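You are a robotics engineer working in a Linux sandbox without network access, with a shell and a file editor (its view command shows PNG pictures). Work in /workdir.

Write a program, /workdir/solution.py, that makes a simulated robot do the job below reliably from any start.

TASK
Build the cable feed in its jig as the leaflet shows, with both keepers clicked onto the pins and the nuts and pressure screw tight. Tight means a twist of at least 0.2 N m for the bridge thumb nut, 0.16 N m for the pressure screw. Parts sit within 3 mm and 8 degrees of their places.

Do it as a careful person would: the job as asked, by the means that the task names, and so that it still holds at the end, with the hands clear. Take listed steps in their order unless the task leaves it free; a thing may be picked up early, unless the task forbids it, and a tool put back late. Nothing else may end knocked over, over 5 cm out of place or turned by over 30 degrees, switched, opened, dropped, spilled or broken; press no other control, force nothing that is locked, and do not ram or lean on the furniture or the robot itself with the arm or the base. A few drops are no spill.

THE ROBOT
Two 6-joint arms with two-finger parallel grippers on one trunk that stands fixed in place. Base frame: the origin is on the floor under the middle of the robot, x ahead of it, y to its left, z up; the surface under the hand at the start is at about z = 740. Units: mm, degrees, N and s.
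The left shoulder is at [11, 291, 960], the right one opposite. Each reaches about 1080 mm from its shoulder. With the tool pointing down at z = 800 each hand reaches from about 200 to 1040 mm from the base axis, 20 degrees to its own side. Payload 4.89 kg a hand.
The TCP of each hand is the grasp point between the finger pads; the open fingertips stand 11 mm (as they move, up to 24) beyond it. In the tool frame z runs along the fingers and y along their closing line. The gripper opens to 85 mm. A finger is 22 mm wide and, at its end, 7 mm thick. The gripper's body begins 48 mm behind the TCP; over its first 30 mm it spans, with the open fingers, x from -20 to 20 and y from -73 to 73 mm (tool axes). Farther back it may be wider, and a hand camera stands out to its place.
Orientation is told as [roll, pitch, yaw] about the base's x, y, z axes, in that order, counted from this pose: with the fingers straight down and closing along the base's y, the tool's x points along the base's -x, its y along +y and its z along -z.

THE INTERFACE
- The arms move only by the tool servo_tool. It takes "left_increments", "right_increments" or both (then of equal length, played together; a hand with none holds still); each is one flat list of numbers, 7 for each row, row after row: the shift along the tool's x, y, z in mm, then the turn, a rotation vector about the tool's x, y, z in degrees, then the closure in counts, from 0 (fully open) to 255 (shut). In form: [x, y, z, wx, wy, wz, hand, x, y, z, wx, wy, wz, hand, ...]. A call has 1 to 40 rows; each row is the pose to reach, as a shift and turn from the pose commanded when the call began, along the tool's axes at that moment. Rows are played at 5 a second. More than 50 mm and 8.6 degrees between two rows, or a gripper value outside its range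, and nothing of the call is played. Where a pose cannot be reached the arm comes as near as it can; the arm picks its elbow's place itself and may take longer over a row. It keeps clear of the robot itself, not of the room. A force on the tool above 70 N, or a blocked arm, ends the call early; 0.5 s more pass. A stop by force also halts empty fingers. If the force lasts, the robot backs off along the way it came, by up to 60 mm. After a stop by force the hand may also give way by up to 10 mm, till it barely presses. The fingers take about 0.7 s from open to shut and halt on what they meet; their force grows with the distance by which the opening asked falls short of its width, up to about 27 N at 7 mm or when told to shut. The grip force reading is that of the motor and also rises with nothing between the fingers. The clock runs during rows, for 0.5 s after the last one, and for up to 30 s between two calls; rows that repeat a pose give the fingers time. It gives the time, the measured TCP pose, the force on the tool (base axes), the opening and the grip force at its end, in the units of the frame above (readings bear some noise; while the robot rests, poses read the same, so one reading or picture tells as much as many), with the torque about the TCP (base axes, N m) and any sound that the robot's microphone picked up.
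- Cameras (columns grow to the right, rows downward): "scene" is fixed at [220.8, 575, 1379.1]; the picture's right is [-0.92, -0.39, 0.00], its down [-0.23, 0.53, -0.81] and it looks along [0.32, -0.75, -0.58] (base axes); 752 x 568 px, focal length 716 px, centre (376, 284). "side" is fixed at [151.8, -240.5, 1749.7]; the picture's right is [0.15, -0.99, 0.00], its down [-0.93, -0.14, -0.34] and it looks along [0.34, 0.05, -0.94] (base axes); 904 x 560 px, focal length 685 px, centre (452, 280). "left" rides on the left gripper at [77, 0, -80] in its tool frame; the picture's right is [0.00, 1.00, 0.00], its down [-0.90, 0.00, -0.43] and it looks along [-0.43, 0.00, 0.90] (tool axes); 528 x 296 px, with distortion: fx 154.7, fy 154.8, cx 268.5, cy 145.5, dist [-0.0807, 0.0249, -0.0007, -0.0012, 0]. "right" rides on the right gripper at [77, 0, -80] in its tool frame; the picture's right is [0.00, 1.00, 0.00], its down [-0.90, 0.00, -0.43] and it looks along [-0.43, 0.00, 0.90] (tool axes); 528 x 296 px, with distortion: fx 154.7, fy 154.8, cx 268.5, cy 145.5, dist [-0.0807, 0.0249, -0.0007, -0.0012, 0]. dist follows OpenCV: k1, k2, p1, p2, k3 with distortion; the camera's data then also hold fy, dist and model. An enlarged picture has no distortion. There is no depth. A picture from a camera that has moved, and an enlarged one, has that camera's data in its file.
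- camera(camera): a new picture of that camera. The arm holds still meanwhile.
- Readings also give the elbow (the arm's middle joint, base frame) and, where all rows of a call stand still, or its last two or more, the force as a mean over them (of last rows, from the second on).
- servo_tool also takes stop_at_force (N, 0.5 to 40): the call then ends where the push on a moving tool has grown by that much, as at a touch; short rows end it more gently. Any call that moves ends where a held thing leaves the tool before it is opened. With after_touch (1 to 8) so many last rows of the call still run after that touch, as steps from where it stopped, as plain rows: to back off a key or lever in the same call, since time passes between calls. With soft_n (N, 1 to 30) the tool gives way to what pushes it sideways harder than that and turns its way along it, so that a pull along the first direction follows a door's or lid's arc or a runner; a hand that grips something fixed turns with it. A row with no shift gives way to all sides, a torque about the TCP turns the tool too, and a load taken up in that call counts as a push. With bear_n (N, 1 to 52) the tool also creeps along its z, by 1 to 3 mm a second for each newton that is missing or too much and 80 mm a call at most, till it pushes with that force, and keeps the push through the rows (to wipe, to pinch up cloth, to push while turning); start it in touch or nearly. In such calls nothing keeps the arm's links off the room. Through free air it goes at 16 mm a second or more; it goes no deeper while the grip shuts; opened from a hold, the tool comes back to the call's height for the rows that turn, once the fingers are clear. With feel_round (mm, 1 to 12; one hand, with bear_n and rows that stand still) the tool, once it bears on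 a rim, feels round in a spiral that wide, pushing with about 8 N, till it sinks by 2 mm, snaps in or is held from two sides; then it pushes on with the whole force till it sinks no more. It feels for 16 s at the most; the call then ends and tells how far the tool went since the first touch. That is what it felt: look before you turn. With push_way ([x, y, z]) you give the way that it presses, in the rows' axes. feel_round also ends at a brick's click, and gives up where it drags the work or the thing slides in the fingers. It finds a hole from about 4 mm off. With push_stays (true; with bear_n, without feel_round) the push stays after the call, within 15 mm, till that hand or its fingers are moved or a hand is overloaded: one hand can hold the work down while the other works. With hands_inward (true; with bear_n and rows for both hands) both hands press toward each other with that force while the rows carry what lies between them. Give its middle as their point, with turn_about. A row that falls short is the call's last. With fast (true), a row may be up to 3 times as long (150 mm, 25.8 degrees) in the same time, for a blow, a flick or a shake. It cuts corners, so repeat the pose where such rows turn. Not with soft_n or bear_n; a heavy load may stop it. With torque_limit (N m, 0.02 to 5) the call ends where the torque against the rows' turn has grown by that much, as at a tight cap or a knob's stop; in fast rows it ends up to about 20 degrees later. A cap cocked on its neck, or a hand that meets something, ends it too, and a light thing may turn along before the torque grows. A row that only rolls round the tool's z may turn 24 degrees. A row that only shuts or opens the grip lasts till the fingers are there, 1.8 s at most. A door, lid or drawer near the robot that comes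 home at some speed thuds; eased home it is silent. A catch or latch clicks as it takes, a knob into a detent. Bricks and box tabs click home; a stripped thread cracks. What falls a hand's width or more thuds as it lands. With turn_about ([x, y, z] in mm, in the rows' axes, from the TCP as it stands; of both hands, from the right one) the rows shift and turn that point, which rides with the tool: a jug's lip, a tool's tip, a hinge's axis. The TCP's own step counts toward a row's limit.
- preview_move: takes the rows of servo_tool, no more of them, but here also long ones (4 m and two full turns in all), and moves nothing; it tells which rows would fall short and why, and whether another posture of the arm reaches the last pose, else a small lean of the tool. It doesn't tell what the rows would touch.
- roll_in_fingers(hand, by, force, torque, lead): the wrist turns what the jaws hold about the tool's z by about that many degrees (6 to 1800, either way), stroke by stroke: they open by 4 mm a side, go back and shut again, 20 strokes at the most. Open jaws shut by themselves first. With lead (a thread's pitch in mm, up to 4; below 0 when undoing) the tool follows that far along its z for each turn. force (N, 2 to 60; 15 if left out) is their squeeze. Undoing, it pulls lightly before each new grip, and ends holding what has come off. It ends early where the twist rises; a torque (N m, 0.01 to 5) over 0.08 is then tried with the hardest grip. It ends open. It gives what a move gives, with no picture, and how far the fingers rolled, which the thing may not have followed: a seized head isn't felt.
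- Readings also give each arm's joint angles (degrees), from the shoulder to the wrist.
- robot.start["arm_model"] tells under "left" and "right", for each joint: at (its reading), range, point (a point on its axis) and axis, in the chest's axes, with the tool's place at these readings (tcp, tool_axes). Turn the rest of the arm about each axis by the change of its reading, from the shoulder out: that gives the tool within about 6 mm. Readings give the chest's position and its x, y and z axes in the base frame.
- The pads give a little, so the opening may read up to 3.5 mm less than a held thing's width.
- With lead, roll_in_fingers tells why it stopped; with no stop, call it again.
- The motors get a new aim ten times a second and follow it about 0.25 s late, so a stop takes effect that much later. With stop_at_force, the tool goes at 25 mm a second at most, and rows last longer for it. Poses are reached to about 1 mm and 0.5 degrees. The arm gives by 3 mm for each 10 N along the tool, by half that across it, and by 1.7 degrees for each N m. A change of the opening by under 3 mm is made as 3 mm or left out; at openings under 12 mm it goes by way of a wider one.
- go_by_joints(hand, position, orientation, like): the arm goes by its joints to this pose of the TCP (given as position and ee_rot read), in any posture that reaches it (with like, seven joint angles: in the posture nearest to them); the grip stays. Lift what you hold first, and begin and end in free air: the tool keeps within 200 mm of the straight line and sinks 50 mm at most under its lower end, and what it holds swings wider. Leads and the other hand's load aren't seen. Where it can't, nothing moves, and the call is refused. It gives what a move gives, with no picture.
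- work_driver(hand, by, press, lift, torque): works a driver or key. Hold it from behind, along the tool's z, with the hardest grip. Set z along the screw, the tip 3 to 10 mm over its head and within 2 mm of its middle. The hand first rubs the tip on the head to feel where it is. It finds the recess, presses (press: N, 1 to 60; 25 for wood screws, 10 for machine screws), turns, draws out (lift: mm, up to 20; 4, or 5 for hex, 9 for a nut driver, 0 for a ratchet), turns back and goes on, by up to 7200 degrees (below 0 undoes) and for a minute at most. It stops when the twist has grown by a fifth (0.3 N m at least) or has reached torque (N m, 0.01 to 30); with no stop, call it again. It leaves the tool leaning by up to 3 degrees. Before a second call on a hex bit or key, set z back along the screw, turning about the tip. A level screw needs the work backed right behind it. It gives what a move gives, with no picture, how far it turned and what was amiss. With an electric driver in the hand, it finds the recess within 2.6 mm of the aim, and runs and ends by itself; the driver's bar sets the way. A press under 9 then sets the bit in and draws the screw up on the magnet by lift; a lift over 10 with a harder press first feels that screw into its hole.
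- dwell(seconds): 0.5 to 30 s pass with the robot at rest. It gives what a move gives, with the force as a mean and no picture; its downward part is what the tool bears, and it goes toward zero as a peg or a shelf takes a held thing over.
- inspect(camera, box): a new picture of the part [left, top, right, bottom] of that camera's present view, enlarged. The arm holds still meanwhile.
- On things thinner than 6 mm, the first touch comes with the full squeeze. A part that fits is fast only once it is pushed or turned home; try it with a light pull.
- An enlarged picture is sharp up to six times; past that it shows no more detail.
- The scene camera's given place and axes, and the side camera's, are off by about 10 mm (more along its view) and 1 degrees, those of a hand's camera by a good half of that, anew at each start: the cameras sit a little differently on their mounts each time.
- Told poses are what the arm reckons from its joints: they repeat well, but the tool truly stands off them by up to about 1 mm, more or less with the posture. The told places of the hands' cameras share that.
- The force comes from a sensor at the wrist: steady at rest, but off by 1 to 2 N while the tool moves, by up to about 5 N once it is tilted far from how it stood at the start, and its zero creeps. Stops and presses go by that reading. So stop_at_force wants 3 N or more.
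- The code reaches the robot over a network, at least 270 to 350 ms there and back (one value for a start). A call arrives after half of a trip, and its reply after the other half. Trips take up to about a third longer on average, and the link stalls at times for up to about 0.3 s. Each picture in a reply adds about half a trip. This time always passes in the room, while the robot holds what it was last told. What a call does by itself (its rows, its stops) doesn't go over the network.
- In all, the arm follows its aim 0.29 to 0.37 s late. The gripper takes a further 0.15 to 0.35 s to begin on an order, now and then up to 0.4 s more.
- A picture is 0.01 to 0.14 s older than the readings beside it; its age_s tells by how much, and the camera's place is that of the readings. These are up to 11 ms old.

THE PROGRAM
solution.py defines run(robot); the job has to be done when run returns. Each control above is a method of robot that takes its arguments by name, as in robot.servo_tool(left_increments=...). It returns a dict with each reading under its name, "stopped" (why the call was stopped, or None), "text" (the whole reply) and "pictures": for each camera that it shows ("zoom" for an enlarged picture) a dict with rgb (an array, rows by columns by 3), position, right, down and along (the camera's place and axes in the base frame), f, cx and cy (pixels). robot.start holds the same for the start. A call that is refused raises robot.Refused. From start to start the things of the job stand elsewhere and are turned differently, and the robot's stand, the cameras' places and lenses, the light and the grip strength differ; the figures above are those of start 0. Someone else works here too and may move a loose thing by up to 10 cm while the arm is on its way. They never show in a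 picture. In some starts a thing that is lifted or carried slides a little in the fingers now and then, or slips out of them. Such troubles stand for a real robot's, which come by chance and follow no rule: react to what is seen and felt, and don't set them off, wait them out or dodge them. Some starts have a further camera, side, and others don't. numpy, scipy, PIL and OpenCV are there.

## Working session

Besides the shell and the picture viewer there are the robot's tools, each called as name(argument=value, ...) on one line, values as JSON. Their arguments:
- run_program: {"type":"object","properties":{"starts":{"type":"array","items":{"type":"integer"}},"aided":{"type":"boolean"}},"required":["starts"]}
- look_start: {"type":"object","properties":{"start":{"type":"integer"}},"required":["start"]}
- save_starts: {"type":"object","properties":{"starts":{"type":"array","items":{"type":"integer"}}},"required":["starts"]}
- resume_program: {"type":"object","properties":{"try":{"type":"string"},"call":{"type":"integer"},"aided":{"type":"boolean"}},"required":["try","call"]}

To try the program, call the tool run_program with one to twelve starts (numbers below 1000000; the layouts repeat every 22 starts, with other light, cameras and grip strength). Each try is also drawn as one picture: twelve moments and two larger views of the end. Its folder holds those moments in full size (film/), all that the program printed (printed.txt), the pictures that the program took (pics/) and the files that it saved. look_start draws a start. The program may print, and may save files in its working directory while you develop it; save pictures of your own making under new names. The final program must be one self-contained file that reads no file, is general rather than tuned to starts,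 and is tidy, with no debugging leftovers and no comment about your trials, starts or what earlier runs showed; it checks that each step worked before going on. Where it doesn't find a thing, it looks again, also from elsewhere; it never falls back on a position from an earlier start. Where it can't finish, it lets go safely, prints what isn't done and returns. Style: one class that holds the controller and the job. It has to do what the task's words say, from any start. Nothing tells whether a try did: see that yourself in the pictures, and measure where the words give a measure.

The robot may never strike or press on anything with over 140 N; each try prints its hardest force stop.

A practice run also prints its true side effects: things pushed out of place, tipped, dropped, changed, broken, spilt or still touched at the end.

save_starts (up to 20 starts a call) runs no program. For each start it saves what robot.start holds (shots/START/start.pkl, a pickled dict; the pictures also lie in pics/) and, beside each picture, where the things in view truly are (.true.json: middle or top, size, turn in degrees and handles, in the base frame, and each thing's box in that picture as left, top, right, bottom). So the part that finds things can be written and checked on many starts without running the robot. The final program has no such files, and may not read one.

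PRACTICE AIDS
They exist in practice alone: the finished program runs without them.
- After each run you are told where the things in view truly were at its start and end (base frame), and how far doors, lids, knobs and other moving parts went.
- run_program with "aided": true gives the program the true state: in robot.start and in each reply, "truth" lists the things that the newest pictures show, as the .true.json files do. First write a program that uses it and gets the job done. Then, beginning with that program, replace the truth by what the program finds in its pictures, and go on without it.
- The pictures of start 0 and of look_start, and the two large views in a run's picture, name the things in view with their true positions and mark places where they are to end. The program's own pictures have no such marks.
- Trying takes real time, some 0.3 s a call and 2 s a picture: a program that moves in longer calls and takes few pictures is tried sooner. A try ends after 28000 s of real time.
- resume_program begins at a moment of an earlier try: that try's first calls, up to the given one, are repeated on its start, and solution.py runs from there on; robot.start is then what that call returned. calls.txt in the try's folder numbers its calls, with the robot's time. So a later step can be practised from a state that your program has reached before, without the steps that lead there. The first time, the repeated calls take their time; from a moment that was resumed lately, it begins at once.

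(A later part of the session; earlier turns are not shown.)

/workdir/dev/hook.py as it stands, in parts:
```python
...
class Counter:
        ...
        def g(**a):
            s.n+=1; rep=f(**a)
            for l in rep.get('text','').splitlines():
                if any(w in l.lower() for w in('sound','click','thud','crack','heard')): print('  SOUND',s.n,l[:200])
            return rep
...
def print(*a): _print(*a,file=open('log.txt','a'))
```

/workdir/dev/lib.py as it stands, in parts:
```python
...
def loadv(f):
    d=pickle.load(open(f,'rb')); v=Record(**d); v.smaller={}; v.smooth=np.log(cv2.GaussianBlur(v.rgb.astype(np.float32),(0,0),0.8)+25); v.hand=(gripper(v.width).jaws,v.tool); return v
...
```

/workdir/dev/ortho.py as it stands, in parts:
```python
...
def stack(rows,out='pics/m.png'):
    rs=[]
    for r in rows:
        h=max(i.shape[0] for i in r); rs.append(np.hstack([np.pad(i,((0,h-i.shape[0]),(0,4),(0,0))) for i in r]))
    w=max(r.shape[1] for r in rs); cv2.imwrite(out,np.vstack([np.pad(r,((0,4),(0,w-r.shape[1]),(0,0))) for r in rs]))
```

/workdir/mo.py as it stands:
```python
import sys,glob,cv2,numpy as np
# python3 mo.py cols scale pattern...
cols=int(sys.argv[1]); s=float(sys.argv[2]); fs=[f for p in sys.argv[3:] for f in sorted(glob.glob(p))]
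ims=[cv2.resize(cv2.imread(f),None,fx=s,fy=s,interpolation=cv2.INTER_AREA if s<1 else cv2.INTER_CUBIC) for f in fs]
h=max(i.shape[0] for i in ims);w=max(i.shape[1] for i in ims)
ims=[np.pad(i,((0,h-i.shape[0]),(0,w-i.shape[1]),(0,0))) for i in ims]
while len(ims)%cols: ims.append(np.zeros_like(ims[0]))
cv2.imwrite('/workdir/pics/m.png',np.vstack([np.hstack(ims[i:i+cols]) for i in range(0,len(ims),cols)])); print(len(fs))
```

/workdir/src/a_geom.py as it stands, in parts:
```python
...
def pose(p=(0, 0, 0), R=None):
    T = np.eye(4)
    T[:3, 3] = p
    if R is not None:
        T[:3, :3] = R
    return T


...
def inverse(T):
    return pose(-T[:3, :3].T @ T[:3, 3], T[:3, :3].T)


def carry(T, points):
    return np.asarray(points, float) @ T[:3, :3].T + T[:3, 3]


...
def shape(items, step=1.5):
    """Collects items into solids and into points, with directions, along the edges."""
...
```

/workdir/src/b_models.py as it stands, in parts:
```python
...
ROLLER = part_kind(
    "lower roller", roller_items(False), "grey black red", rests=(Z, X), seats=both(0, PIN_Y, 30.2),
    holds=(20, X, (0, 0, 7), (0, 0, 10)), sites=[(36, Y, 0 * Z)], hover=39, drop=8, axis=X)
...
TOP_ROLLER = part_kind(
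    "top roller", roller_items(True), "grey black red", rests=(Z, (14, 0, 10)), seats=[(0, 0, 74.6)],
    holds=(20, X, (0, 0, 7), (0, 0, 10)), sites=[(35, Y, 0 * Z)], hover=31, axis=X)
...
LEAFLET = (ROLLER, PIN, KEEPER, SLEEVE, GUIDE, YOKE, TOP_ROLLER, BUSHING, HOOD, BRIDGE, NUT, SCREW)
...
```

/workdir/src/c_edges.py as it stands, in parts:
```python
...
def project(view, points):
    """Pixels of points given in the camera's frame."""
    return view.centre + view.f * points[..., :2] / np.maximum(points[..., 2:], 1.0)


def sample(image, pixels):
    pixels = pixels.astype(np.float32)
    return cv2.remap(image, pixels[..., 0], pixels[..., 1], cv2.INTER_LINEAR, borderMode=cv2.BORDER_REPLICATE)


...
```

```bash
cd /workdir && for s in 66 79 73; do echo "##### $s"; awk '/^=== step 0/,/^=== step 3/' runs/023_start$s/log.txt | grep -v "fits\|^  call\|watch\|jig seen" | cut -c1-150 | head -48; done
```

```text
##### 66
=== step 0 lower roller call 54 clock 161.9 real 585
examine lower roller -> lower roller [ 98.18 172.64  17.66] [-0.04  0.24 -0.97] 0.87 0.7
plan left fit 1.0 34 [ 96.9  172.04  48.65   1.11  -2.38   0.   -39.48]
last look 0.73 0.73 [-0.18  0.19  0.02] [-0.03  0.02  0.92]
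clasp lower roller 20 20.0
DROP lower roller 90 [ 97.07 172.32 162.84]
Trouble: the lower roller slipped out of the fingers.
seated lower roller 0.61 0.31 [-0.53 -0.   -1.51] [ 0.   -1.04 -0.49]
seated lower roller 0.58 0.29 [-0.89 -0.02 -1.55] [ 0.   -0.48 -0.24]
=== step 1 lower roller call 75 clock 199.3 real 634
examine lower roller -> lower roller [-180.96  233.2     0.84] [0. 0. 1.] 1.0 0.77
plan left fit 1.1 34 [-180.96  233.2    31.86    0.      0.      0.     63.01]
last look 0.77 0.74 [ 0.12  0.37 -0.01] [-0.   -0.    0.46]
clasp lower roller 20 20.0
DROP lower roller 0 [-180.72  233.7    56.1 ]
Trouble: the lower roller slipped out of the fingers.
seated lower roller 0.55 0.28 [-0.98  0.09 -1.38] [ 0.   -1.15 -0.35]
seated lower roller 0.58 0.28 [-1.16  0.09 -1.4 ] [ 0.  -0.8 -0.2]
survey 0 [('bridge', [85, -185, 11], 1.0, 1.2), ('yoke', [-128, -120, 8], 1.0, 1.07), ('screw', [-3, -298, 35], 1.0, 1.08), ('hood', [-102, -345, 5], 
examine lower roller -> lower roller [-180.46  232.93    0.84] [0. 0. 1.] 1.0 0.76
plan left fit 1.1 34 [-180.46  232.93   31.86    0.      0.      0.     63.19]
last look 0.83 0.74 [-0.06  0.7  -0.01] [-0.   -0.    0.14]
clasp lower roller 20 20.0
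twin [  0.   -21.    61.22   0.     0.     0.   -90.  ] room 1.7
in hand 0.74 [ 1.89 -0.35  0.08] [-0.1 -0.  -0.2]
insert [0. 0. 0.] [-0.06 -0.67  8.27] [0.08 0.16 0.12]
seated lower roller 0.73 0.42 [-0.07  0.04 -0.65] [-0.    0.78  0.62]
seated lower roller 0.73 0.42 [-0.07  0.04 -0.65] [-0.    0.78  0.62]
=== step 2 axle pin call 140 clock 350.3 real 1005
examine axle pin -> axle pin [ 13.8  124.73  13.  ] [0. 0. 1.] 0.81 0.65
plan left fit 1.9 30 [-22.7  129.43  30.53 -15.     0.     0.     0.  ]
last look 0.78 0.67 [-0.28 -0.59 -0.01] [-0.   -0.03 -0.72]
clasp axle pin 16 16.1
twin [-37.    21.    49.15   0.     0.     0.     0.  ] room 1.0
in hand 0.69 [ 0.66  0.31 -0.37] [ 0.    0.02 -0.1 ]
insert [0. 0. 0.] [ 0.26 -0.12  0.72] [0.08 0.28 0.04]
seated axle pin 0.73 0.58 [ 0.09 -0.71 -0.46] [-0.    0.43 -0.2 ]
seated axle pin 0.73 0.58 [ 0.1  -0.76 -0.55] [ 0.    0.57 -0.29]
=== step 3 axle pin call 169 clock 412.6 real 1099
##### 79
=== step 0 lower roller call 54 clock 167.8 real 619
examine lower roller -> lower roller [66.35 70.92 17.84] [ 0. -0.  1.] 0.97 0.68
plan left fit 0.7 34 [66.35 70.92 48.86  0.    0.    0.   42.53]
last look 0.81 0.74 [0.43 0.79 0.02] [ 0.02  0.02 -0.35]
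clasp lower roller 20 20.0
DROP lower roller 140 [ 66.51  72.26 213.07]
  SOUND 68 heard: thud
Trouble: the lower roller slipped out of the fingers.
seated lower roller 0.6 0.32 [-0.56 -0.2  -0.72] [ 0.   -1.11 -0.76]
seated lower roller 0.6 0.32 [-0.67 -0.2  -0.74] [ 0.   -0.99 -0.73]
=== step 1 lower roller call 75 clock 208.2 real 671
examine lower roller -> lower roller [-140.4   184.8    17.84] [0. 0. 1.] 0.91 0.72
plan left fit 0.5 34 [-140.4   184.8    48.86    0.      0.      0.    -31.38]
last look 0.78 0.81 [-0.26  0.24  0.04] [-0.02  0.01  0.47]
clasp lower roller 20 20.0
twin [ -0.   -21.    61.22   0.     0.     0.   -90.  ] room 1.7
in hand 0.81 [ 0.82  1.38 -0.43] [ 0.06 -0.   -0.12]
insert [0. 0. 0.] [ 0.28 -0.48  8.04] [-0.32  0.03  0.17]
seated lower roller 0.72 0.41 [ 0.18  0.45 -0.31] [-0.    0.33 -0.19]
seated lower roller 0.72 0.41 [ 0.17  0.45 -0.31] [-0.    0.34 -0.2 ]
=== step 2 axle pin call 103 clock 262.8 real 752
examine axle pin -> axle pin [ 14.05 124.41  13.  ] [0. 0. 1.] 0.82 0.69
plan left fit 1.9 30 [-22.45 129.11  30.53 -15.     0.     0.     0.  ]
last look 0.79 0.7 [ 0.02 -0.09 -0.01] [-0.   -0.02 -0.21]
clasp axle pin 16 15.9
twin [-37.    21.    49.15   0.     0.     0.     0.  ] room 1.0
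in hand 0.72 [ 0.41 -0.31 -0.98] [-0.    0.13 -0.16]
insert [0. 0. 0.] [-0.38  0.2   0.27] [-0.04  0.07  0.15]
seated axle pin 0.79 0.58 [-0.27 -0.07  0.39] [0.   0.73 0.1 ]
seated axle pin 0.79 0.62 [-0.27 -0.24  0.35] [-0.    0.81 -0.19]
=== step 3 axle pin call 131 clock 324.1 real 857
##### 73
=== step 0 lower roller call 54 clock 166.3 real 580
examine lower roller -> lower roller [153.07 144.63  -7.1 ] [ 1. -0.  0.] 1.09 0.68
plan left pass 1.3 50 [153.07 144.63   9.72   0.     0.     0.    -4.97]
last look 1.09 0.82 [ 0.12 -0.02 -0.03] [-0.01 -0.03 -0.  ]
clasp lower roller 36 35.5
DROP lower roller 140 [101.15  95.19 173.52]
  SOUND 68 heard: thud
Trouble: the lower roller slipped out of the fingers.
seated lower roller 0.59 0.32 [-0.66 -0.01 -1.56] [ 0.   -0.71 -0.59]
seated lower roller 0.56 0.3 [-1.05 -0.01 -1.6 ] [ 0.   -0.23 -0.35]
survey 0 [('bridge', [87, -185, 11], 1.0, 1.19), ('yoke', [-106, -139, 8], 1.0, 1.02), ('screw', [-2, -298, 32], 1.0, 0.98), ('hood', [-84, -366, -7],
examine lower roller -> lower roller [101.13  95.37   9.9 ] [ 1. -0.  0.] 1.08 0.69
plan left pass 1.3 50 [101.13  95.37  26.72   0.     0.     0.     3.39]
last look 1.03 0.79 [ 0.28  0.02 -0.04] [-0.02 -0.04  0.  ]
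clasp lower roller 36 0.0
Trouble: the fingers missed the lower roller.
seated lower roller 0.6 0.34 [-0.14  0.08 -1.6 ] [-0.   -1.49 -0.45]
seated lower roller 0.6 0.34 [-0.21  0.08 -1.61] [-0.   -1.35 -0.38]
=== step 1 lower roller call 109 clock 302.1 real 923
examine lower roller -> lower roller [103.09  91.35  19.96] [-0.29  0.    0.96] 0.16 0.37
examine lower roller -> lower roller [-144.07  199.61   15.45] [ 0.05  0.11 -0.99] 0.93 0.72
plan left fit 2.0 34 [-144.33  203.46   46.23   -7.14   -0.47    0.     68.53]
last look 0.79 0.7 [ 0.13  2.28 -0.01] [ 0.01  0.02 -0.61]
clasp lower roller 20 20.1
twin [ -0.   -21.    61.22   0.     0.     0.   -90.  ] room 1.7
in hand 0.7 [ 1.41  0.24 -2.26] [-0.36  0.   -0.17]
insert [0. 0. 0.] [ 0.49 -0.28  9.04] [ 0.2  -0.17  0.07]
seated lower roller 0.75 0.41 [ 0.16 -0.56 -0.23] [ 0.   -2.76  0.18]
seated lower roller 0.75 0.41 [ 0.15 -0.57 -0.22] [ 0.   -2.76  0.21]
=== step 2 axle pin call 141 clock 370.5 real 1041
examine top roller -> top roller [-114.79   17.54   17.43] [ 0. -0.  1.] 0.78 0.61
plan left fit 0.2 34 [-114.79   17.54   48.46    0.      0.      0.    -13.55]
last look 0.78 0.61 [ 0.27 -0.19  0.02] [ 0.03 -0.01 -0.49]
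clasp top roller 20 20.1
set down [-65. 390. -17.] [-65.   390.    31.46   0.     0.     0.     8.18] [0. 0. 1.] [0.4  0.03 0.48]
examine axle pin -> axle pin [ 13.56 124.64  13.  ] [0. 0. 1.] 0.82 0.66
plan left fit 1.9 30 [-22.94 129.34  30.53 -15.     0.     0.     0.  ]
last look 0.77 0.71 [-0.02  0.16 -0.02] [-0.   -0.03 -0.02]
clasp axle pin 16 16.0
twin [-37.    21.    49.15   0.     0.     0.     0.  ] room 1.0
in hand 0.67 [-0.32  0.55  0.27] [-0.   -0.16  0.2 ]
insert [0. 0. 0.] [0.15 0.16 0.17] [-0.1   0.13  0.33]
seated axle pin 0.7 0.58 [-0.13 -0.39 -0.34] [ 0.   -0.08  0.31]
seated axle pin 0.7 0.58 [-0.13 -0.44 -0.3 ] [ 0.   -0.15  0.23]
=== step 3 axle pin call 184 clock 468.2 real 1177
```

```bash
cd /workdir && cat > dev/t_seatstat.py <<'EOF'
import glob,re,collections,numpy as np
D=collections.defaultdict(list)
for f in sorted(glob.glob('runs/019_*/log.txt')+glob.glob('runs/02[023]_*/log.txt')):
    L=[l for l in open(f) if not l.startswith(('  ','glide','preview'))]
    for i,l in enumerate(L):
        if l.startswith('seated') and not L[i-1].startswith('seated'):
            name=re.match(r'seated ([a-z ]+) ',l).group(1)
            v=[[float(x) for x in re.findall(r'-?\d+\.?\d*',m)[:2]] for m in (l,L[i+1])]
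            s=max(sum(v[0])+.08,sum(v[1]))
            p=L[i-1]
            lab='empty' if ('slipped' in p or 'missed' in p or 'no longer' in p or 'got at' in p or 'right way' in p) else 'after' if not p.startswith('Trouble') else 'other'
            D[name,lab].append((round(s,2),f[5:16]))
for k in sorted(D):
    v=sorted(D[k]); print(k,len(v),[x[0] for x in v[:4]],'..',v[len(v)//2][0],'..',[x[0] for x in v[-4:]])
EOF
python3 dev/t_seatstat.py; python3 mo.py 4 1 runs/023_start66/s*_00_check*.jpg runs/023_start66/s*_01_check*.jpg runs/023_start79/s*_00_check*.jpg; sed -n 115,175p src/d_search.py
```

```text
('axle pin', 'after') 62 [1.24, 1.24, 1.24, 1.26] .. 1.41 .. [1.48, 1.49, 1.49, 1.52]
('axle pin', 'empty') 22 [0.61, 0.63, 0.63, 0.64] .. 0.67 .. [0.7, 0.71, 0.71, 0.71]
('cable guide', 'after') 61 [0.63, 1.39, 1.42, 1.47] .. 1.57 .. [1.65, 1.66, 1.68, 1.68]
('cable guide', 'empty') 21 [0.54, 0.55, 0.56, 0.56] .. 0.61 .. [0.66, 0.66, 0.67, 0.68]
('cable guide', 'other') 2 [0.57, 0.66] .. 0.66 .. [0.57, 0.66]
('feed bridge', 'after') 28 [1.72, 1.78, 1.78, 1.87] .. 1.93 .. [2.03, 2.04, 2.07, 2.08]
('feed bridge', 'empty') 8 [0.41, 0.43, 0.43, 0.48] .. 0.49 .. [0.49, 0.5, 0.5, 0.5]
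('lower roller', 'after') 60 [1.04, 1.05, 1.08, 1.08] .. 1.25 .. [1.34, 1.34, 1.35, 1.36]
('lower roller', 'empty') 21 [0.8, 0.83, 0.84, 0.88] .. 0.95 .. [1.0, 1.0, 1.02, 1.02]
('pin keeper', 'after') 61 [1.56, 1.58, 1.59, 1.6] .. 1.79 .. [1.88, 1.88, 1.89, 1.9]
('pin keeper', 'empty') 20 [0.45, 0.46, 0.5, 0.5] .. 0.54 .. [0.58, 0.58, 0.64, 0.72]
('pin keeper', 'other') 1 [1.76] .. 1.76 .. [1.76]
('post bushing', 'after') 59 [1.48, 1.5, 1.53, 1.61] .. 1.79 .. [1.84, 1.84, 1.85, 1.85]
('post bushing', 'empty') 13 [0.41, 0.41, 0.42, 0.42] .. 0.44 .. [0.48, 0.49, 0.52, 0.52]
('post bushing', 'other') 3 [1.61, 1.7, 1.73] .. 1.7 .. [1.61, 1.7, 1.73]
('pressure screw', 'after') 22 [1.32, 1.35, 1.39, 1.4] .. 1.42 .. [1.45, 1.45, 1.47, 1.49]
('pressure screw', 'empty') 1 [0.47] .. 0.47 .. [0.47]
('pressure screw', 'other') 7 [1.2, 1.24, 1.34, 1.36] .. 1.36 .. [1.36, 1.36, 1.37, 1.4]
('roller hood', 'after') 28 [1.5, 1.84, 1.93, 1.94] .. 2.15 .. [2.28, 2.28, 2.33, 2.33]
('roller hood', 'empty') 10 [0.29, 0.32, 0.35, 0.36] .. 0.37 .. [0.38, 0.38, 0.41, 0.42]
('roller yoke', 'after') 30 [1.66, 1.67, 1.68, 1.68] .. 1.8 .. [1.84, 1.85, 1.85, 1.87]
('roller yoke', 'empty') 9 [0.51, 0.54, 0.54, 0.57] .. 0.59 .. [0.61, 0.62, 0.63, 0.7]
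('spring sleeve', 'after') 61 [1.72, 1.78, 1.79, 1.8] .. 1.98 .. [2.05, 2.05, 2.06, 2.06]
('spring sleeve', 'empty') 20 [0.27, 0.27, 0.29, 0.31] .. 0.38 .. [0.42, 0.46, 0.49, 0.53]
('thumb nut', 'after') 54 [1.87, 1.89, 1.91, 1.92] .. 2.09 .. [2.16, 2.16, 2.17, 2.2]
('thumb nut', 'empty') 15 [0.36, 0.36, 0.37, 0.38] .. 0.42 .. [0.49, 0.49, 0.5, 0.51]
('thumb nut', 'other') 1 [1.99] .. 1.99 .. [1.99]
('top roller', 'after') 29 [0.81, 0.91, 1.05, 1.08] .. 1.14 .. [1.19, 1.19, 1.2, 1.22]
('top roller', 'empty') 17 [0.55, 0.67, 0.72, 0.72] .. 0.76 .. [0.81, 0.82, 0.84, 0.85]
('top roller', 'other') 2 [0.82, 1.18] .. 1.18 .. [0.82, 1.18]
8
    x, found = fit_edges(views, JIG, place, x, slack, (1.5, 1, 0.7, 0.5), hiding)
    return nudge(x[:6]), nudge(x[6:]), found


def from_above(view, xs, ys, z):
    """The view's colours laid on a level grid (rows along x), and where the view shows the grid at all."""
    points = np.stack(np.broadcast_arrays(xs[:, None], ys, z), -1)
    ahead = carry(inverse(view.eye), points)
    pixels = project(view, ahead)
    shown = (ahead[..., 2] > 1) & (pixels >= 0).all(-1) & (pixels <= view.size - 1).all(-1)
    return pixels, shown


def chroma(rgb):
    """Redness, blueness and brightness, as logarithms."""
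    logs = np.log(np.asarray(rgb, np.float32) + 6)
    return np.stack([logs[..., 0] - logs[..., 1], logs[..., 2] - logs[..., 1], logs.mean(-1)], -1)


COLOUR_WEIGHT = 0.6
SHADES = {"wood": [(0, 0), (0.05, -0.08), (0.1, -0.14)], "mat": [(-0.35, 0.13), (-0.27, 0.08), (-0.16, 0.02)],
          "grey": [(-0.17, 0.3), (-0.1, 0.2)], "red": [(0.8, 0.05), (0.4, 0.15), (0.9, -0.2)],
          "copper": [(0.25, -0.3), (0.35, -0.5), (0.48, -0.65)], "blue": [(-0.7, 0.85), (-0.4, 0.65)],
          "yellow": [(0.05, -0.38), (0.13, -0.6), (0.22, -0.9)]}


def colour_names(rgb, wood):
    """The name of each pixel's colour, judged against the board's wood."""
    colours = chroma(cv2.GaussianBlur(rgb, (0, 0), 0.6)) - wood
    names, shades = zip(*[(name, shade) for name, listed in SHADES.items() for shade in listed])
    named = np.array(names)[((colours[..., None, :2] - np.float32(shades)) ** 2).sum(-1).argmin(-1)]
    return np.where((named == "grey") & (colours[..., 2] < -0.55), "black", named)


def find_board(view):
    """The pose of the jig's frame, from the wooden board that stands out warm against the mat; else None."""
    cell, (x0, x1, y0, y1) = 4.0, BOARD
    below = view.eye[:3, 3] + view.eye[:3, 2] * (BOARD_HEIGHT - view.eye[2, 3]) / view.eye[2, 2]
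    xs, ys = np.arange(-400, 401, cell), np.arange(-600, 601, cell)
    inner = np.ones((int((x1 - x0) / cell), int((y1 - y0) / cell)), np.float32)
    rim = 1 - np.pad(inner, 6)
    kernel = np.pad(inner, 6) / inner.sum() - rim / rim.sum()
    best = None
    for yaw in range(-24, 25, 3):
        frame = pose(below, turn(Z * yaw))
        pixels, shown = from_above(Record(**{**vars(view), "eye": inverse(frame) @ view.eye}), xs, ys, 0)
        colours = sample(chroma(view.rgb), pixels)
        warmth = colours[..., 0] - 0.5 * colours[..., 1]
        warmth = np.where(shown & (warmth < 0.6), np.clip(warmth, -0.15, 0.3), 0).astype(np.float32)
        scores = cv2.filter2D(warmth, -1, kernel, borderType=cv2.BORDER_CONSTANT)
        i, j = np.unravel_index(scores.argmax(), scores.shape)
        if best is None or scores[i, j] > best.score:
            within = (np.abs(xs - xs[i]) < 110)[:, None] & (np.abs(ys - ys[j]) < 300) & shown
            best = Record(score=scores[i, j], wood=np.median(colours[within], 0),
                          pose=frame @ pose((xs[i] - (x0 + x1) / 2, ys[j] - (y0 + y1) / 2, 0)))
    return best if best.score > 0.12 else None
```

View /workdir/pics/m.png

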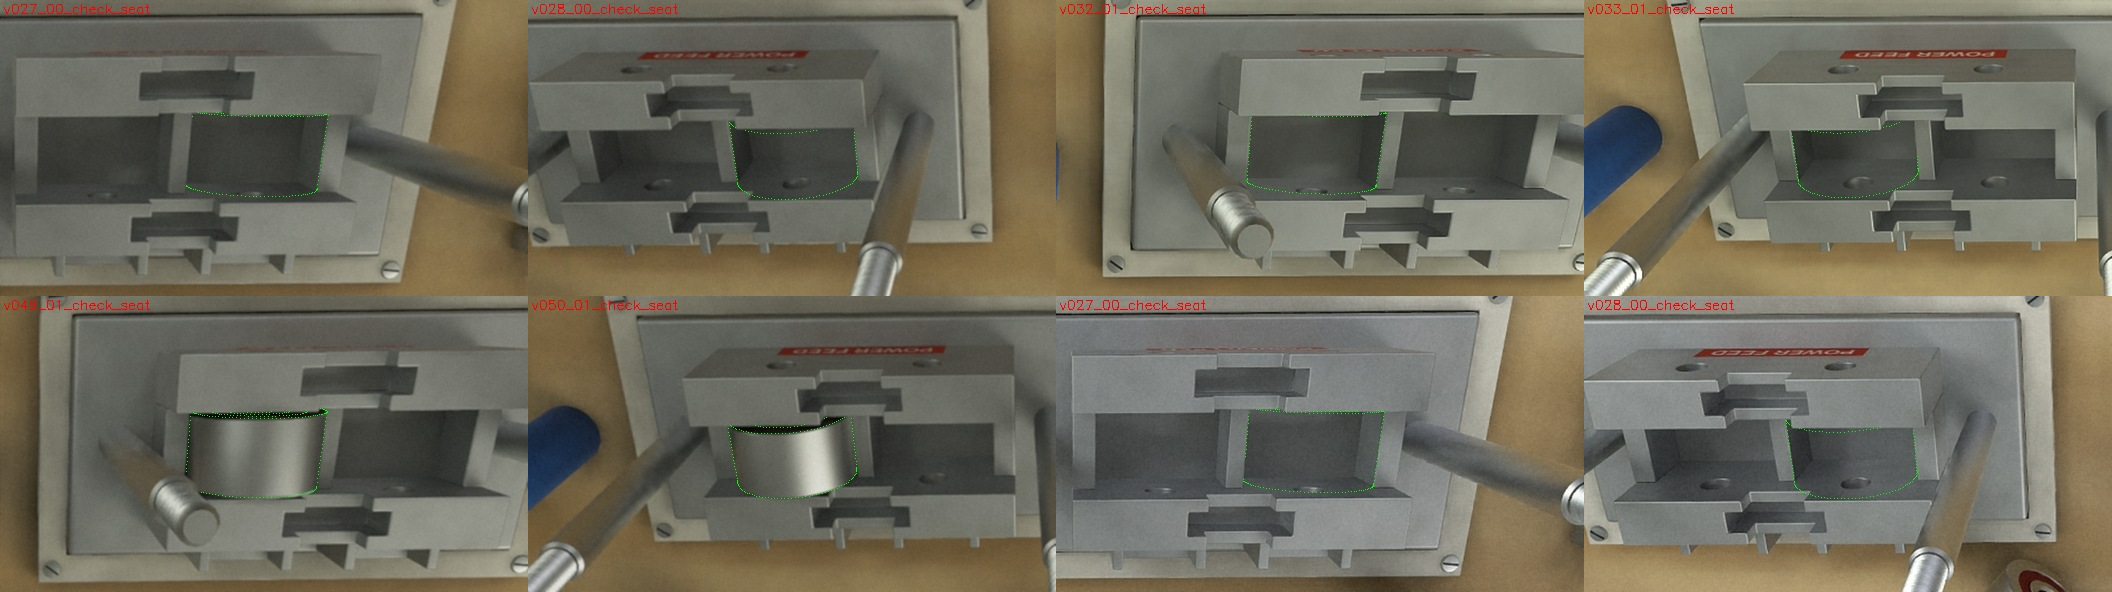

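```bash
cd /workdir && sed -n 1,94p src/b_models.py; grep -n "def entry" -A22 src/a_geom.py; grep -n "def open_to" -A10 src/a_geom.py; grep -n "def clearance" -A22 src/a_geom.py
```

```text
# ---------------------------------------------------------------- the bench, in the jig's frame
# The origin lies on the board under the jig's middle; x points away from the robot, y to its left.

SIDES = (-1, 1)
BOARD_HEIGHT = 757.0
TABLE_Z = -17.0
POST_Y, POST_TOP = 57.0, 130.0
PIN_Y, PIN_Z = 21.0, 31.5
WALL_X, WALL_TOP = 25.0, 44.0
BOARD = (-150.0, 120.0, -330.0, 330.0)


def jig_shape():
    """The jig's frame with the feed's base in it."""
    items = bulk(-43.4, 43.4, -79.4, 79.4, 0, 7) + oblong(-43.4, 43.4, -79.4, 79.4, 7)
    items += bulk(-33.5, 33.5, -69.5, 69.5, 0, 9) + oblong(-33.5, 33.5, -69.5, 69.5, 9)
    items += loop((-25, -25, 12), (-25, 25, 12), (-25, 25, 21), (-25, -25, 21)) + bulk(-11, 11, -2.5, 2.5, 0, 30)
    wall_top = [(11, 46), (25, 46), (25, 9), (21.4, 9), (21.4, 14.4), (14.6, 14.4), (14.6, 9), (11, 9)]
    for a, b in itertools.product(SIDES, SIDES):
        items += ring(2.9, (a * 38.9, b * 74.9, 7.3)) + bulk(a * 11, a * 25, b * 9, b * 46, 0, WALL_TOP)
        items += loop(*[(a * x, b * y, WALL_TOP) for x, y in wall_top])
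        items += line((a * 25, b * 46, 9), (a * 25, b * 46, WALL_TOP))
        for x in (a * 11, a * 25):
            items += ring(4.4, (x, b * PIN_Y, PIN_Z), 0) + line((x, b * 9, 37), (x, b * 9, WALL_TOP))
        inner, outer = b * PIN_Y + a * 10.5, b * PIN_Y + a * 13.4
        items += bulk(25, 30.5, inner, outer, 0, 35) + oblong(25, 30.5, inner, outer, 35)
        items += line((30.5, inner, 20.3), (30.5, inner, 35)) + line((30.5, outer, 9), (30.5, outer, 35))
    for a in SIDES:
        items += bulk(a * 11, a * 25, -46, 46, 0, 37) + bulk(-11, 11, a * 39.5, a * 46, 0, 30)
        for x in (11, 14.6, 21.4, 25):
            items += line((a * x, -9, 37), (a * x, 9, 37))
        for y in (2.5, 39.5, 46):
            items += line((-10, a * y, 30), (10, a * y, 30))
        post = (0, a * POST_Y, 0)
        items += rod(5, 9, 105, post) + rod(4, 105, 129, post, rims=(False, False)) + ring(3, post + POST_TOP * Z)
        y = a * PIN_Y
        items += bulk(25, 30.5, y - 10.5, y + 10.5, 0, 20.3) + line((30.5, y - 10.5, 20.3), (30.5, y + 10.5, 20.3))
    return shape(items)


def holders_shape():
    """The pegs, cradles and sockets that are fixed on the board."""
    items = rod(11.5, 0, 20, (2, -300, 0))
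    for a in SIDES:
        for y in (-130, -185, -240):
            items += rod(4.5, 0, 11, (a * 28.5 - 3.5, y, 0))
        for y in (124, 191, 269):
            items += bulk(-107, -83, y + a * 13.5, y + a * 18.5, 0, 6)
        for x, y in itertools.product((-4, 31), (125, 175)):
            items += bulk(x - 3, x + 3, y + a * 4.5, y + a * 9, 0, 14)
    for y in (235, 293):
        items += bulk(-17, -3, y - 14.5, y + 14.5, 0, 8.5) + bulk(52.5, 67.5, y - 18.5, y + 18.5, 0, 8.5)
    return shape(items)


JIG = jig_shape()
HOLDERS = holders_shape()
FIXTURES = [(JIG, np.eye(4)), (HOLDERS, np.eye(4))]
PIN_LANE = [(shape(bulk(-130, -WALL_X, -52, 52, 22, 200)), np.eye(4))]
FLOORS = [(shape(bulk(*BOARD, -60, -2) + bulk(-900, 900, -900, 900, -90, TABLE_Z - 2)), np.eye(4))]


# ---------------------------------------------------------------- the gripper, in the tool's frame

DOWN = np.diag([-1.0, 1.0, -1.0])


def finger_reach(width):
    """How far the fingertips stand beyond the TCP at this opening."""
    return np.sqrt(57.15 ** 2 - (width / 2 - 5.5) ** 2) - 32.95


@functools.lru_cache(maxsize=None)
def gripper(width):
    """The hand at an opening: its whole body with points on its surface, its jaws, and all of it but the camera."""
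    tip, half = finger_reach(width), width / 2
    fingers, links = [], []
    for a in SIDES:
        fingers += bulk(-11, 11, a * half, a * (half + 6.5), tip - 37.5, tip)
        fingers += bulk(-7.5, 7.5, a * half, a * (half + 13.5), tip - 37.5, tip - 6)
        links += bulk(-19.5, 19.5, a * (half + 1), a * (half + 30), -48, tip - 37.5)
        links += bulk(-15, 15, a * (half + 20), a * min(half + 50, 73), -48, tip - 46)
    rest = bulk(-20, 20, -73, 73, -80, -48) + bulk(-30, 30, -45, 45, -104, -66) + rod(45, -200, -104)
    rest += bulk(-56, -29, -18, 18, -122, -85)
    camera = bulk(63, 100, -22, 22, -118, -85)
    body = shape(fingers + links + rest + camera)
    body.skin = np.vstack([skin(shape(fingers), 3.5), skin(shape(links + rest + camera), 9)])
    body.jaws, body.screen = shape(fingers + links), shape(fingers + links + rest)
    return body


# ---------------------------------------------------------------- the parts, each turned as it is when fitted
159:def entry(body, origins, rays, margin):
160-    """How far along each ray (in its own lengths) the body, grown by the margin, is first met."""
161-    origins, rays = np.broadcast_arrays(origins, np.where(np.abs(rays) < 1e-9, 1e-9, rays))
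162-    first = np.full(len(rays), np.inf)
163-    if len(body.low):
164-        a = (body.low - margin - origins[:, None]) / rays[:, None]
165-        b = (body.high + margin - origins[:, None]) / rays[:, None]
166-        near, far = np.minimum(a, b).max(2), np.maximum(a, b).min(2)
167-        first = np.where((near < far) & (far > 0), near, np.inf).min(1)
168-    for radius, centre, axis, half in body.rods:
169-        o, (i, j) = origins - centre, ((axis + 1) % 3, (axis + 2) % 3)
170-        a = rays[:, i] ** 2 + rays[:, j] ** 2
171-        b = o[:, i] * rays[:, i] + o[:, j] * rays[:, j]
172-        square = b * b - a * (o[:, i] ** 2 + o[:, j] ** 2 - (radius + margin) ** 2)
173-        root = np.sqrt(np.maximum(square, 0))
174-        ends = (np.array([[-1], [1]]) * (half + margin) - o[:, axis]) / rays[:, axis]
175-        near, far = np.maximum((-b - root) / a, ends.min(0)), np.minimum((root - b) / a, ends.max(0))
176-        first = np.minimum(first, np.where((square > 0) & (near < far) & (far > 0), near, np.inf))
177-    return first
178-
179-
180-def distance(body, points):
181-    """Distance of each point from the body, below zero inside it."""
221:def open_to(body, points, eye, margin=-0.12):
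222-    """Which points the body does not hide from the eye."""
223-    return entry(body, points, eye - points, margin) > 1
193:def clearance(points, obstacles, enough=12.0):
194-    """The least distance of the points from the obstacles, which are (shape, pose) pairs."""
195-    least = enough
196-    for body, place in obstacles:
197-        local = carry(inverse(place), points)
198-        near = local[((local > body.bounds[0] - least) & (local < body.bounds[1] + least)).all(1)]
199-        if len(near):
200-            least = min(least, distance(body, near).min())
201-    return least
202-
203-
204-def contour(body, eye):
205-    """The body's edges and the sides of its rods as they lie for an eye in the body's frame."""
206-    points, ways = [body.points], [body.ways]
207-    for radius, centre, axis, half in body.rods:
208-        along = np.eye(3)[axis]
209-        across = (eye - centre) * (1 - along)
210-        away = np.linalg.norm(across)
211-        if away > 1.3 * radius:
212-            n = max(1, int(2 * half / body.step + 0.37))
213-            heights = np.outer(((np.arange(n) + 0.5) / n * 2 - 1) * half, along)
214-            u, share = across / away, radius / away
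215-            v = np.cross(along, u) * np.sqrt(1 - share ** 2)
```

```bash
cd /workdir && awk '/^=== step 11/,/^=== step 12/' runs/023_start66/log.txt | grep -v fits | cut -c1-170; python3 mo.py 4 1 runs/023_start66/s*_11_check*.jpg runs/023_start71/s*_11_check*.jpg runs/023_start79/s*_11_check*.jpg runs/023_start76/s*_11_check*.jpg
```

```text
=== step 11 top roller call 482 clock 1095.7 real 2341
examine top roller -> top roller [100.8   77.93  17.43] [0. 0. 1.] 0.77 0.59
plan left fit 0.0 34 [100.8   77.93  48.46   0.     0.     0.    -2.28]
last look 0.74 0.66 [-0.55  0.06 -0.02] [-0.01  0.    0.5 ]
  call 492 left {'stop_at_force': 7} at [101.39  78.5   48.67] off aim [1.13 0.51 0.23] F [-0.8 -0.4  0.6] w 33.2 | 
clasp top roller 20 20.0
twin [ -0.     0.   105.62   0.     0.     0.    90.  ] room 2.1
watch [-118.96  -83.7   262.39   25.81  -36.86    0.     35.  ]
jig seen left 0.85 [ 0.08 -0.25  0.05] [ 0.   -0.02 -0.02]
jig seen right 0.85 [-0.24  0.12 -0.03] [ 0.04 -0.01 -0.02]
in hand 0.71 [-0.15  0.11 -0.54] [-0.09 -0.    0.12]
carrier seen 0.84 [ 0.79  0.08 72.03] [-0.04  0.12 -0.05]
  call 502 left {'stop_at_force': 7} at [  0.49  -0.02 132.79] off aim [-0.44  0.02 -0.32] F [-0.1 -0.4 -1.4] w 20.0 | 
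  call 503 left {'stop_at_force': 7} at [  1.26  -0.03 104.89] off aim [0.33 0.02 2.28] F [-0.5 -1.7  3.1] w 20.0 | 
insert [0. 0. 0.] [ 0.33  0.02 -0.22] [-0.17 -0.07 -0.09]
seated top roller 0.51 0.24 [-0.1   0.68  1.  ] [-0.    0.94 -0.51]
seated top roller 0.58 0.33 [0.36 0.2  6.04] [-0.    0.54  1.13]
Trouble: the top roller is not in its place.
seated top roller 0.76 0.34 [1.08 0.59 1.27] [-0.   -1.59 -0.09]
seated top roller 0.77 0.35 [1.19 0.57 1.36] [ 0.   -1.9   0.17]
=== step 12 post bushing call 517 clock 1167.5 real 2449
14
```

View /workdir/pics/m.png

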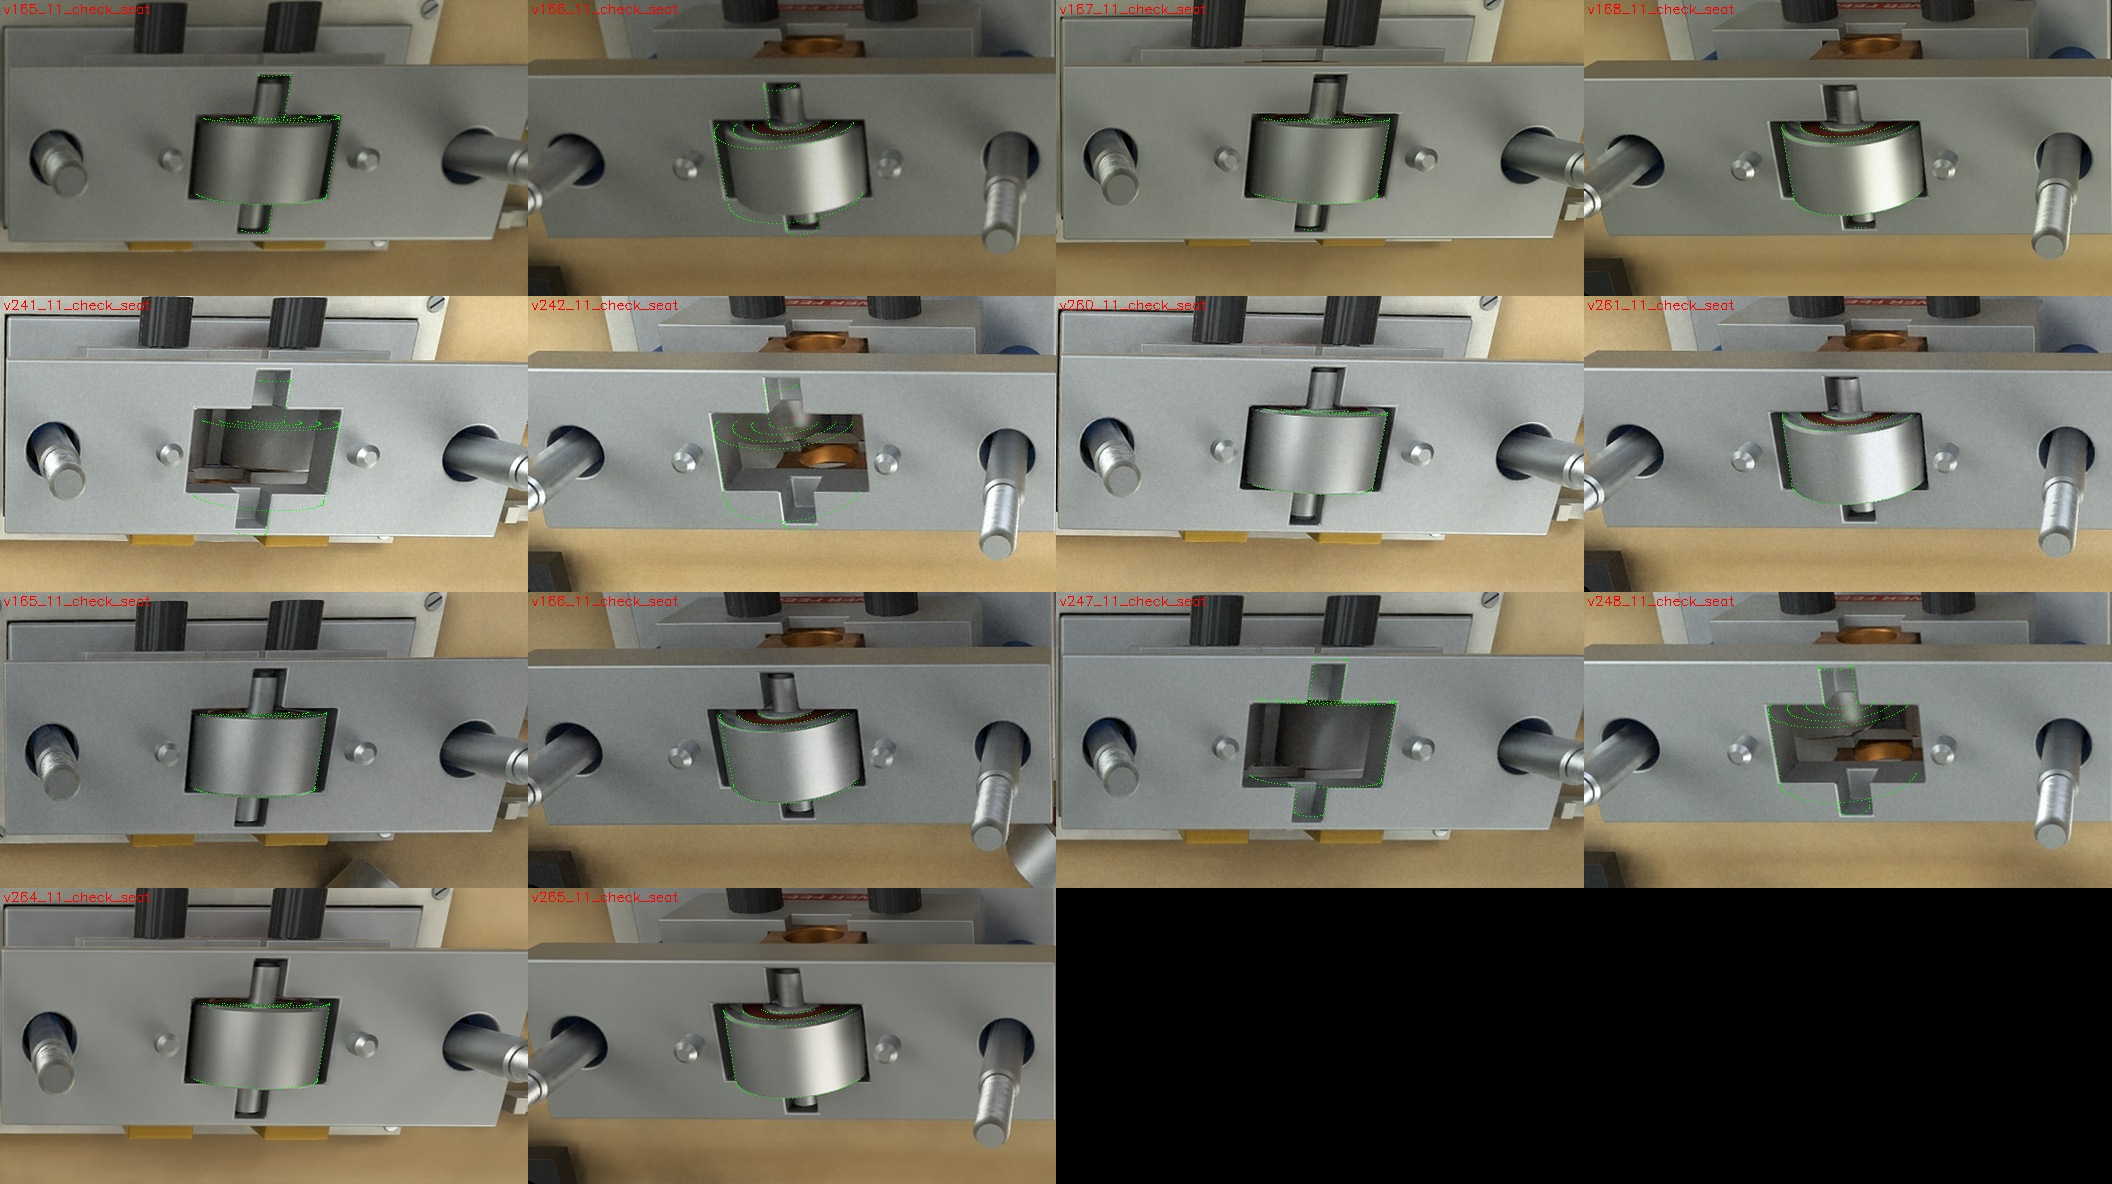

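```bash
cd /workdir && export OMP_NUM_THREADS=1 OPENBLAS_NUM_THREADS=1; cat > dev/seats.py <<'EOF'
from lib import *
import re
K={k.name:k for k in LEAFLET}
def cases(runs):
    for run in runs:
        F=sorted(glob.glob(run+'/v*_check_seat.pkl'))
        L=[l for l in open(run+'/log.txt') if not l.startswith(('  ','glide','preview'))]
        I=[i for i,l in enumerate(L) if l.startswith('seated') and not L[i-1].startswith('seated')]
        if len(F)!=2*len(I): continue
        for k,i in enumerate(I):
            name=re.match(r'seated ([a-z ]+) ',L[i]).group(1); p=L[i-1]
            v=[[float(x) for x in re.findall(r'-?\d+\.?\d*',m)[:2]] for m in (L[i],L[i+1])]
            lab='empty' if any(w in p for w in('slipped','missed','no longer','got at','right way')) else 'after' if not p.startswith('Trouble') else 'other'
            yield K[name],lab,max(sum(v[0])+.08,sum(v[1])),F[2*k],F[2*k+1]
RUNS=sorted(glob.glob('runs/017_*')+glob.glob('runs/019_*')+glob.glob('runs/02[023]_*'))
EOF
cat > dev/t_tread.py <<'EOF'
from seats import *
import collections
D=collections.defaultdict(list)
t=np.radians(np.arange(-30,31,5)); P=np.stack(np.broadcast_arrays(np.arange(-6,6.1,1.5)[:,None],17.7*np.sin(t),17.7*np.cos(t)),-1)
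for kind,lab,s,a,b in cases([r for r in RUNS if glob.glob(r+'/log.txt')]):
    if kind not in (ROLLER,TOP_ROLLER): continue
    V=[loadv(a),loadv(b)]; seat=pose(V[0].point); g=[];r=[]
    for v in V:
        px=project(v,carry(inverse(v.eye)@seat,P.reshape(-1,3))).reshape(*P.shape[:2],2)
        val=sample(v.smooth,px).mean(-1); ref=np.median(v.smooth.mean(-1))
        g.append(val.mean()-ref); r.append(val.std(0).mean())
    D[kind.name,lab].append((np.mean(g),np.mean(r),s,a))
for k in sorted(D):
    A=np.array([x[:3] for x in D[k]]); print(k,len(A))
    for j,n in enumerate(('bright','rough','score')): print('   ',n,np.sort(A[:,j])[:5].round(3).tolist(),np.median(A[:,j]).round(3),np.sort(A[:,j])[-5:].round(3).tolist())
EOF
python3 dev/t_tread.py
```

```text
('lower roller', 'after') 60
    bright [0.041, 0.055, 0.061, 0.063, 0.071] 0.139 [0.165, 0.165, 0.166, 0.171, 0.172]
    rough [0.012, 0.013, 0.013, 0.013, 0.014] 0.021 [0.028, 0.029, 0.029, 0.03, 0.136]
    score [0.63, 1.04, 1.05, 1.08, 1.09] 1.24 [1.32, 1.34, 1.34, 1.35, 1.35]
('lower roller', 'empty') 12
    bright [-0.464, -0.457, -0.456, -0.443, -0.439] -0.432 [-0.414, -0.408, -0.403, -0.389, -0.389]
    rough [0.035, 0.037, 0.039, 0.039, 0.046] 0.057 [0.059, 0.059, 0.06, 0.062, 0.064]
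    score [0.87, 0.88, 0.9, 0.92, 0.92] 0.945 [0.97, 0.99, 0.99, 1.02, 1.02]
('lower roller', 'other') 5
    bright [-0.404, -0.399, -0.397, 0.04, 0.043] -0.397 [-0.404, -0.399, -0.397, 0.04, 0.043]
    rough [0.121, 0.124, 0.127, 0.134, 0.137] 0.127 [0.121, 0.124, 0.127, 0.134, 0.137]
    score [0.49, 0.5, 0.5, 0.62, 0.64] 0.5 [0.49, 0.5, 0.5, 0.62, 0.64]
('top roller', 'after') 26
    bright [-0.335, 0.065, 0.066, 0.07, 0.076] 0.092 [0.107, 0.113, 0.115, 0.116, 0.121]
    rough [0.014, 0.015, 0.016, 0.016, 0.017] 0.018 [0.019, 0.019, 0.02, 0.02, 0.163]
    score [0.81, 1.01, 1.05, 1.09, 1.09] 1.15 [1.19, 1.19, 1.19, 1.22, 1.23]
('top roller', 'empty') 13
    bright [-0.658, -0.5, -0.498, -0.497, -0.495] -0.493 [-0.491, -0.489, -0.484, -0.483, -0.437]
    rough [0.118, 0.124, 0.124, 0.124, 0.125] 0.131 [0.137, 0.156, 0.16, 0.17, 0.243]
    score [0.67, 0.72, 0.72, 0.74, 0.74] 0.78 [0.81, 0.81, 0.82, 0.84, 0.85]
('top roller', 'other') 1
    bright [-0.336] -0.336 [-0.336]
    rough [0.168] 0.168 [0.168]
    score [0.82] 0.82 [0.82]
```

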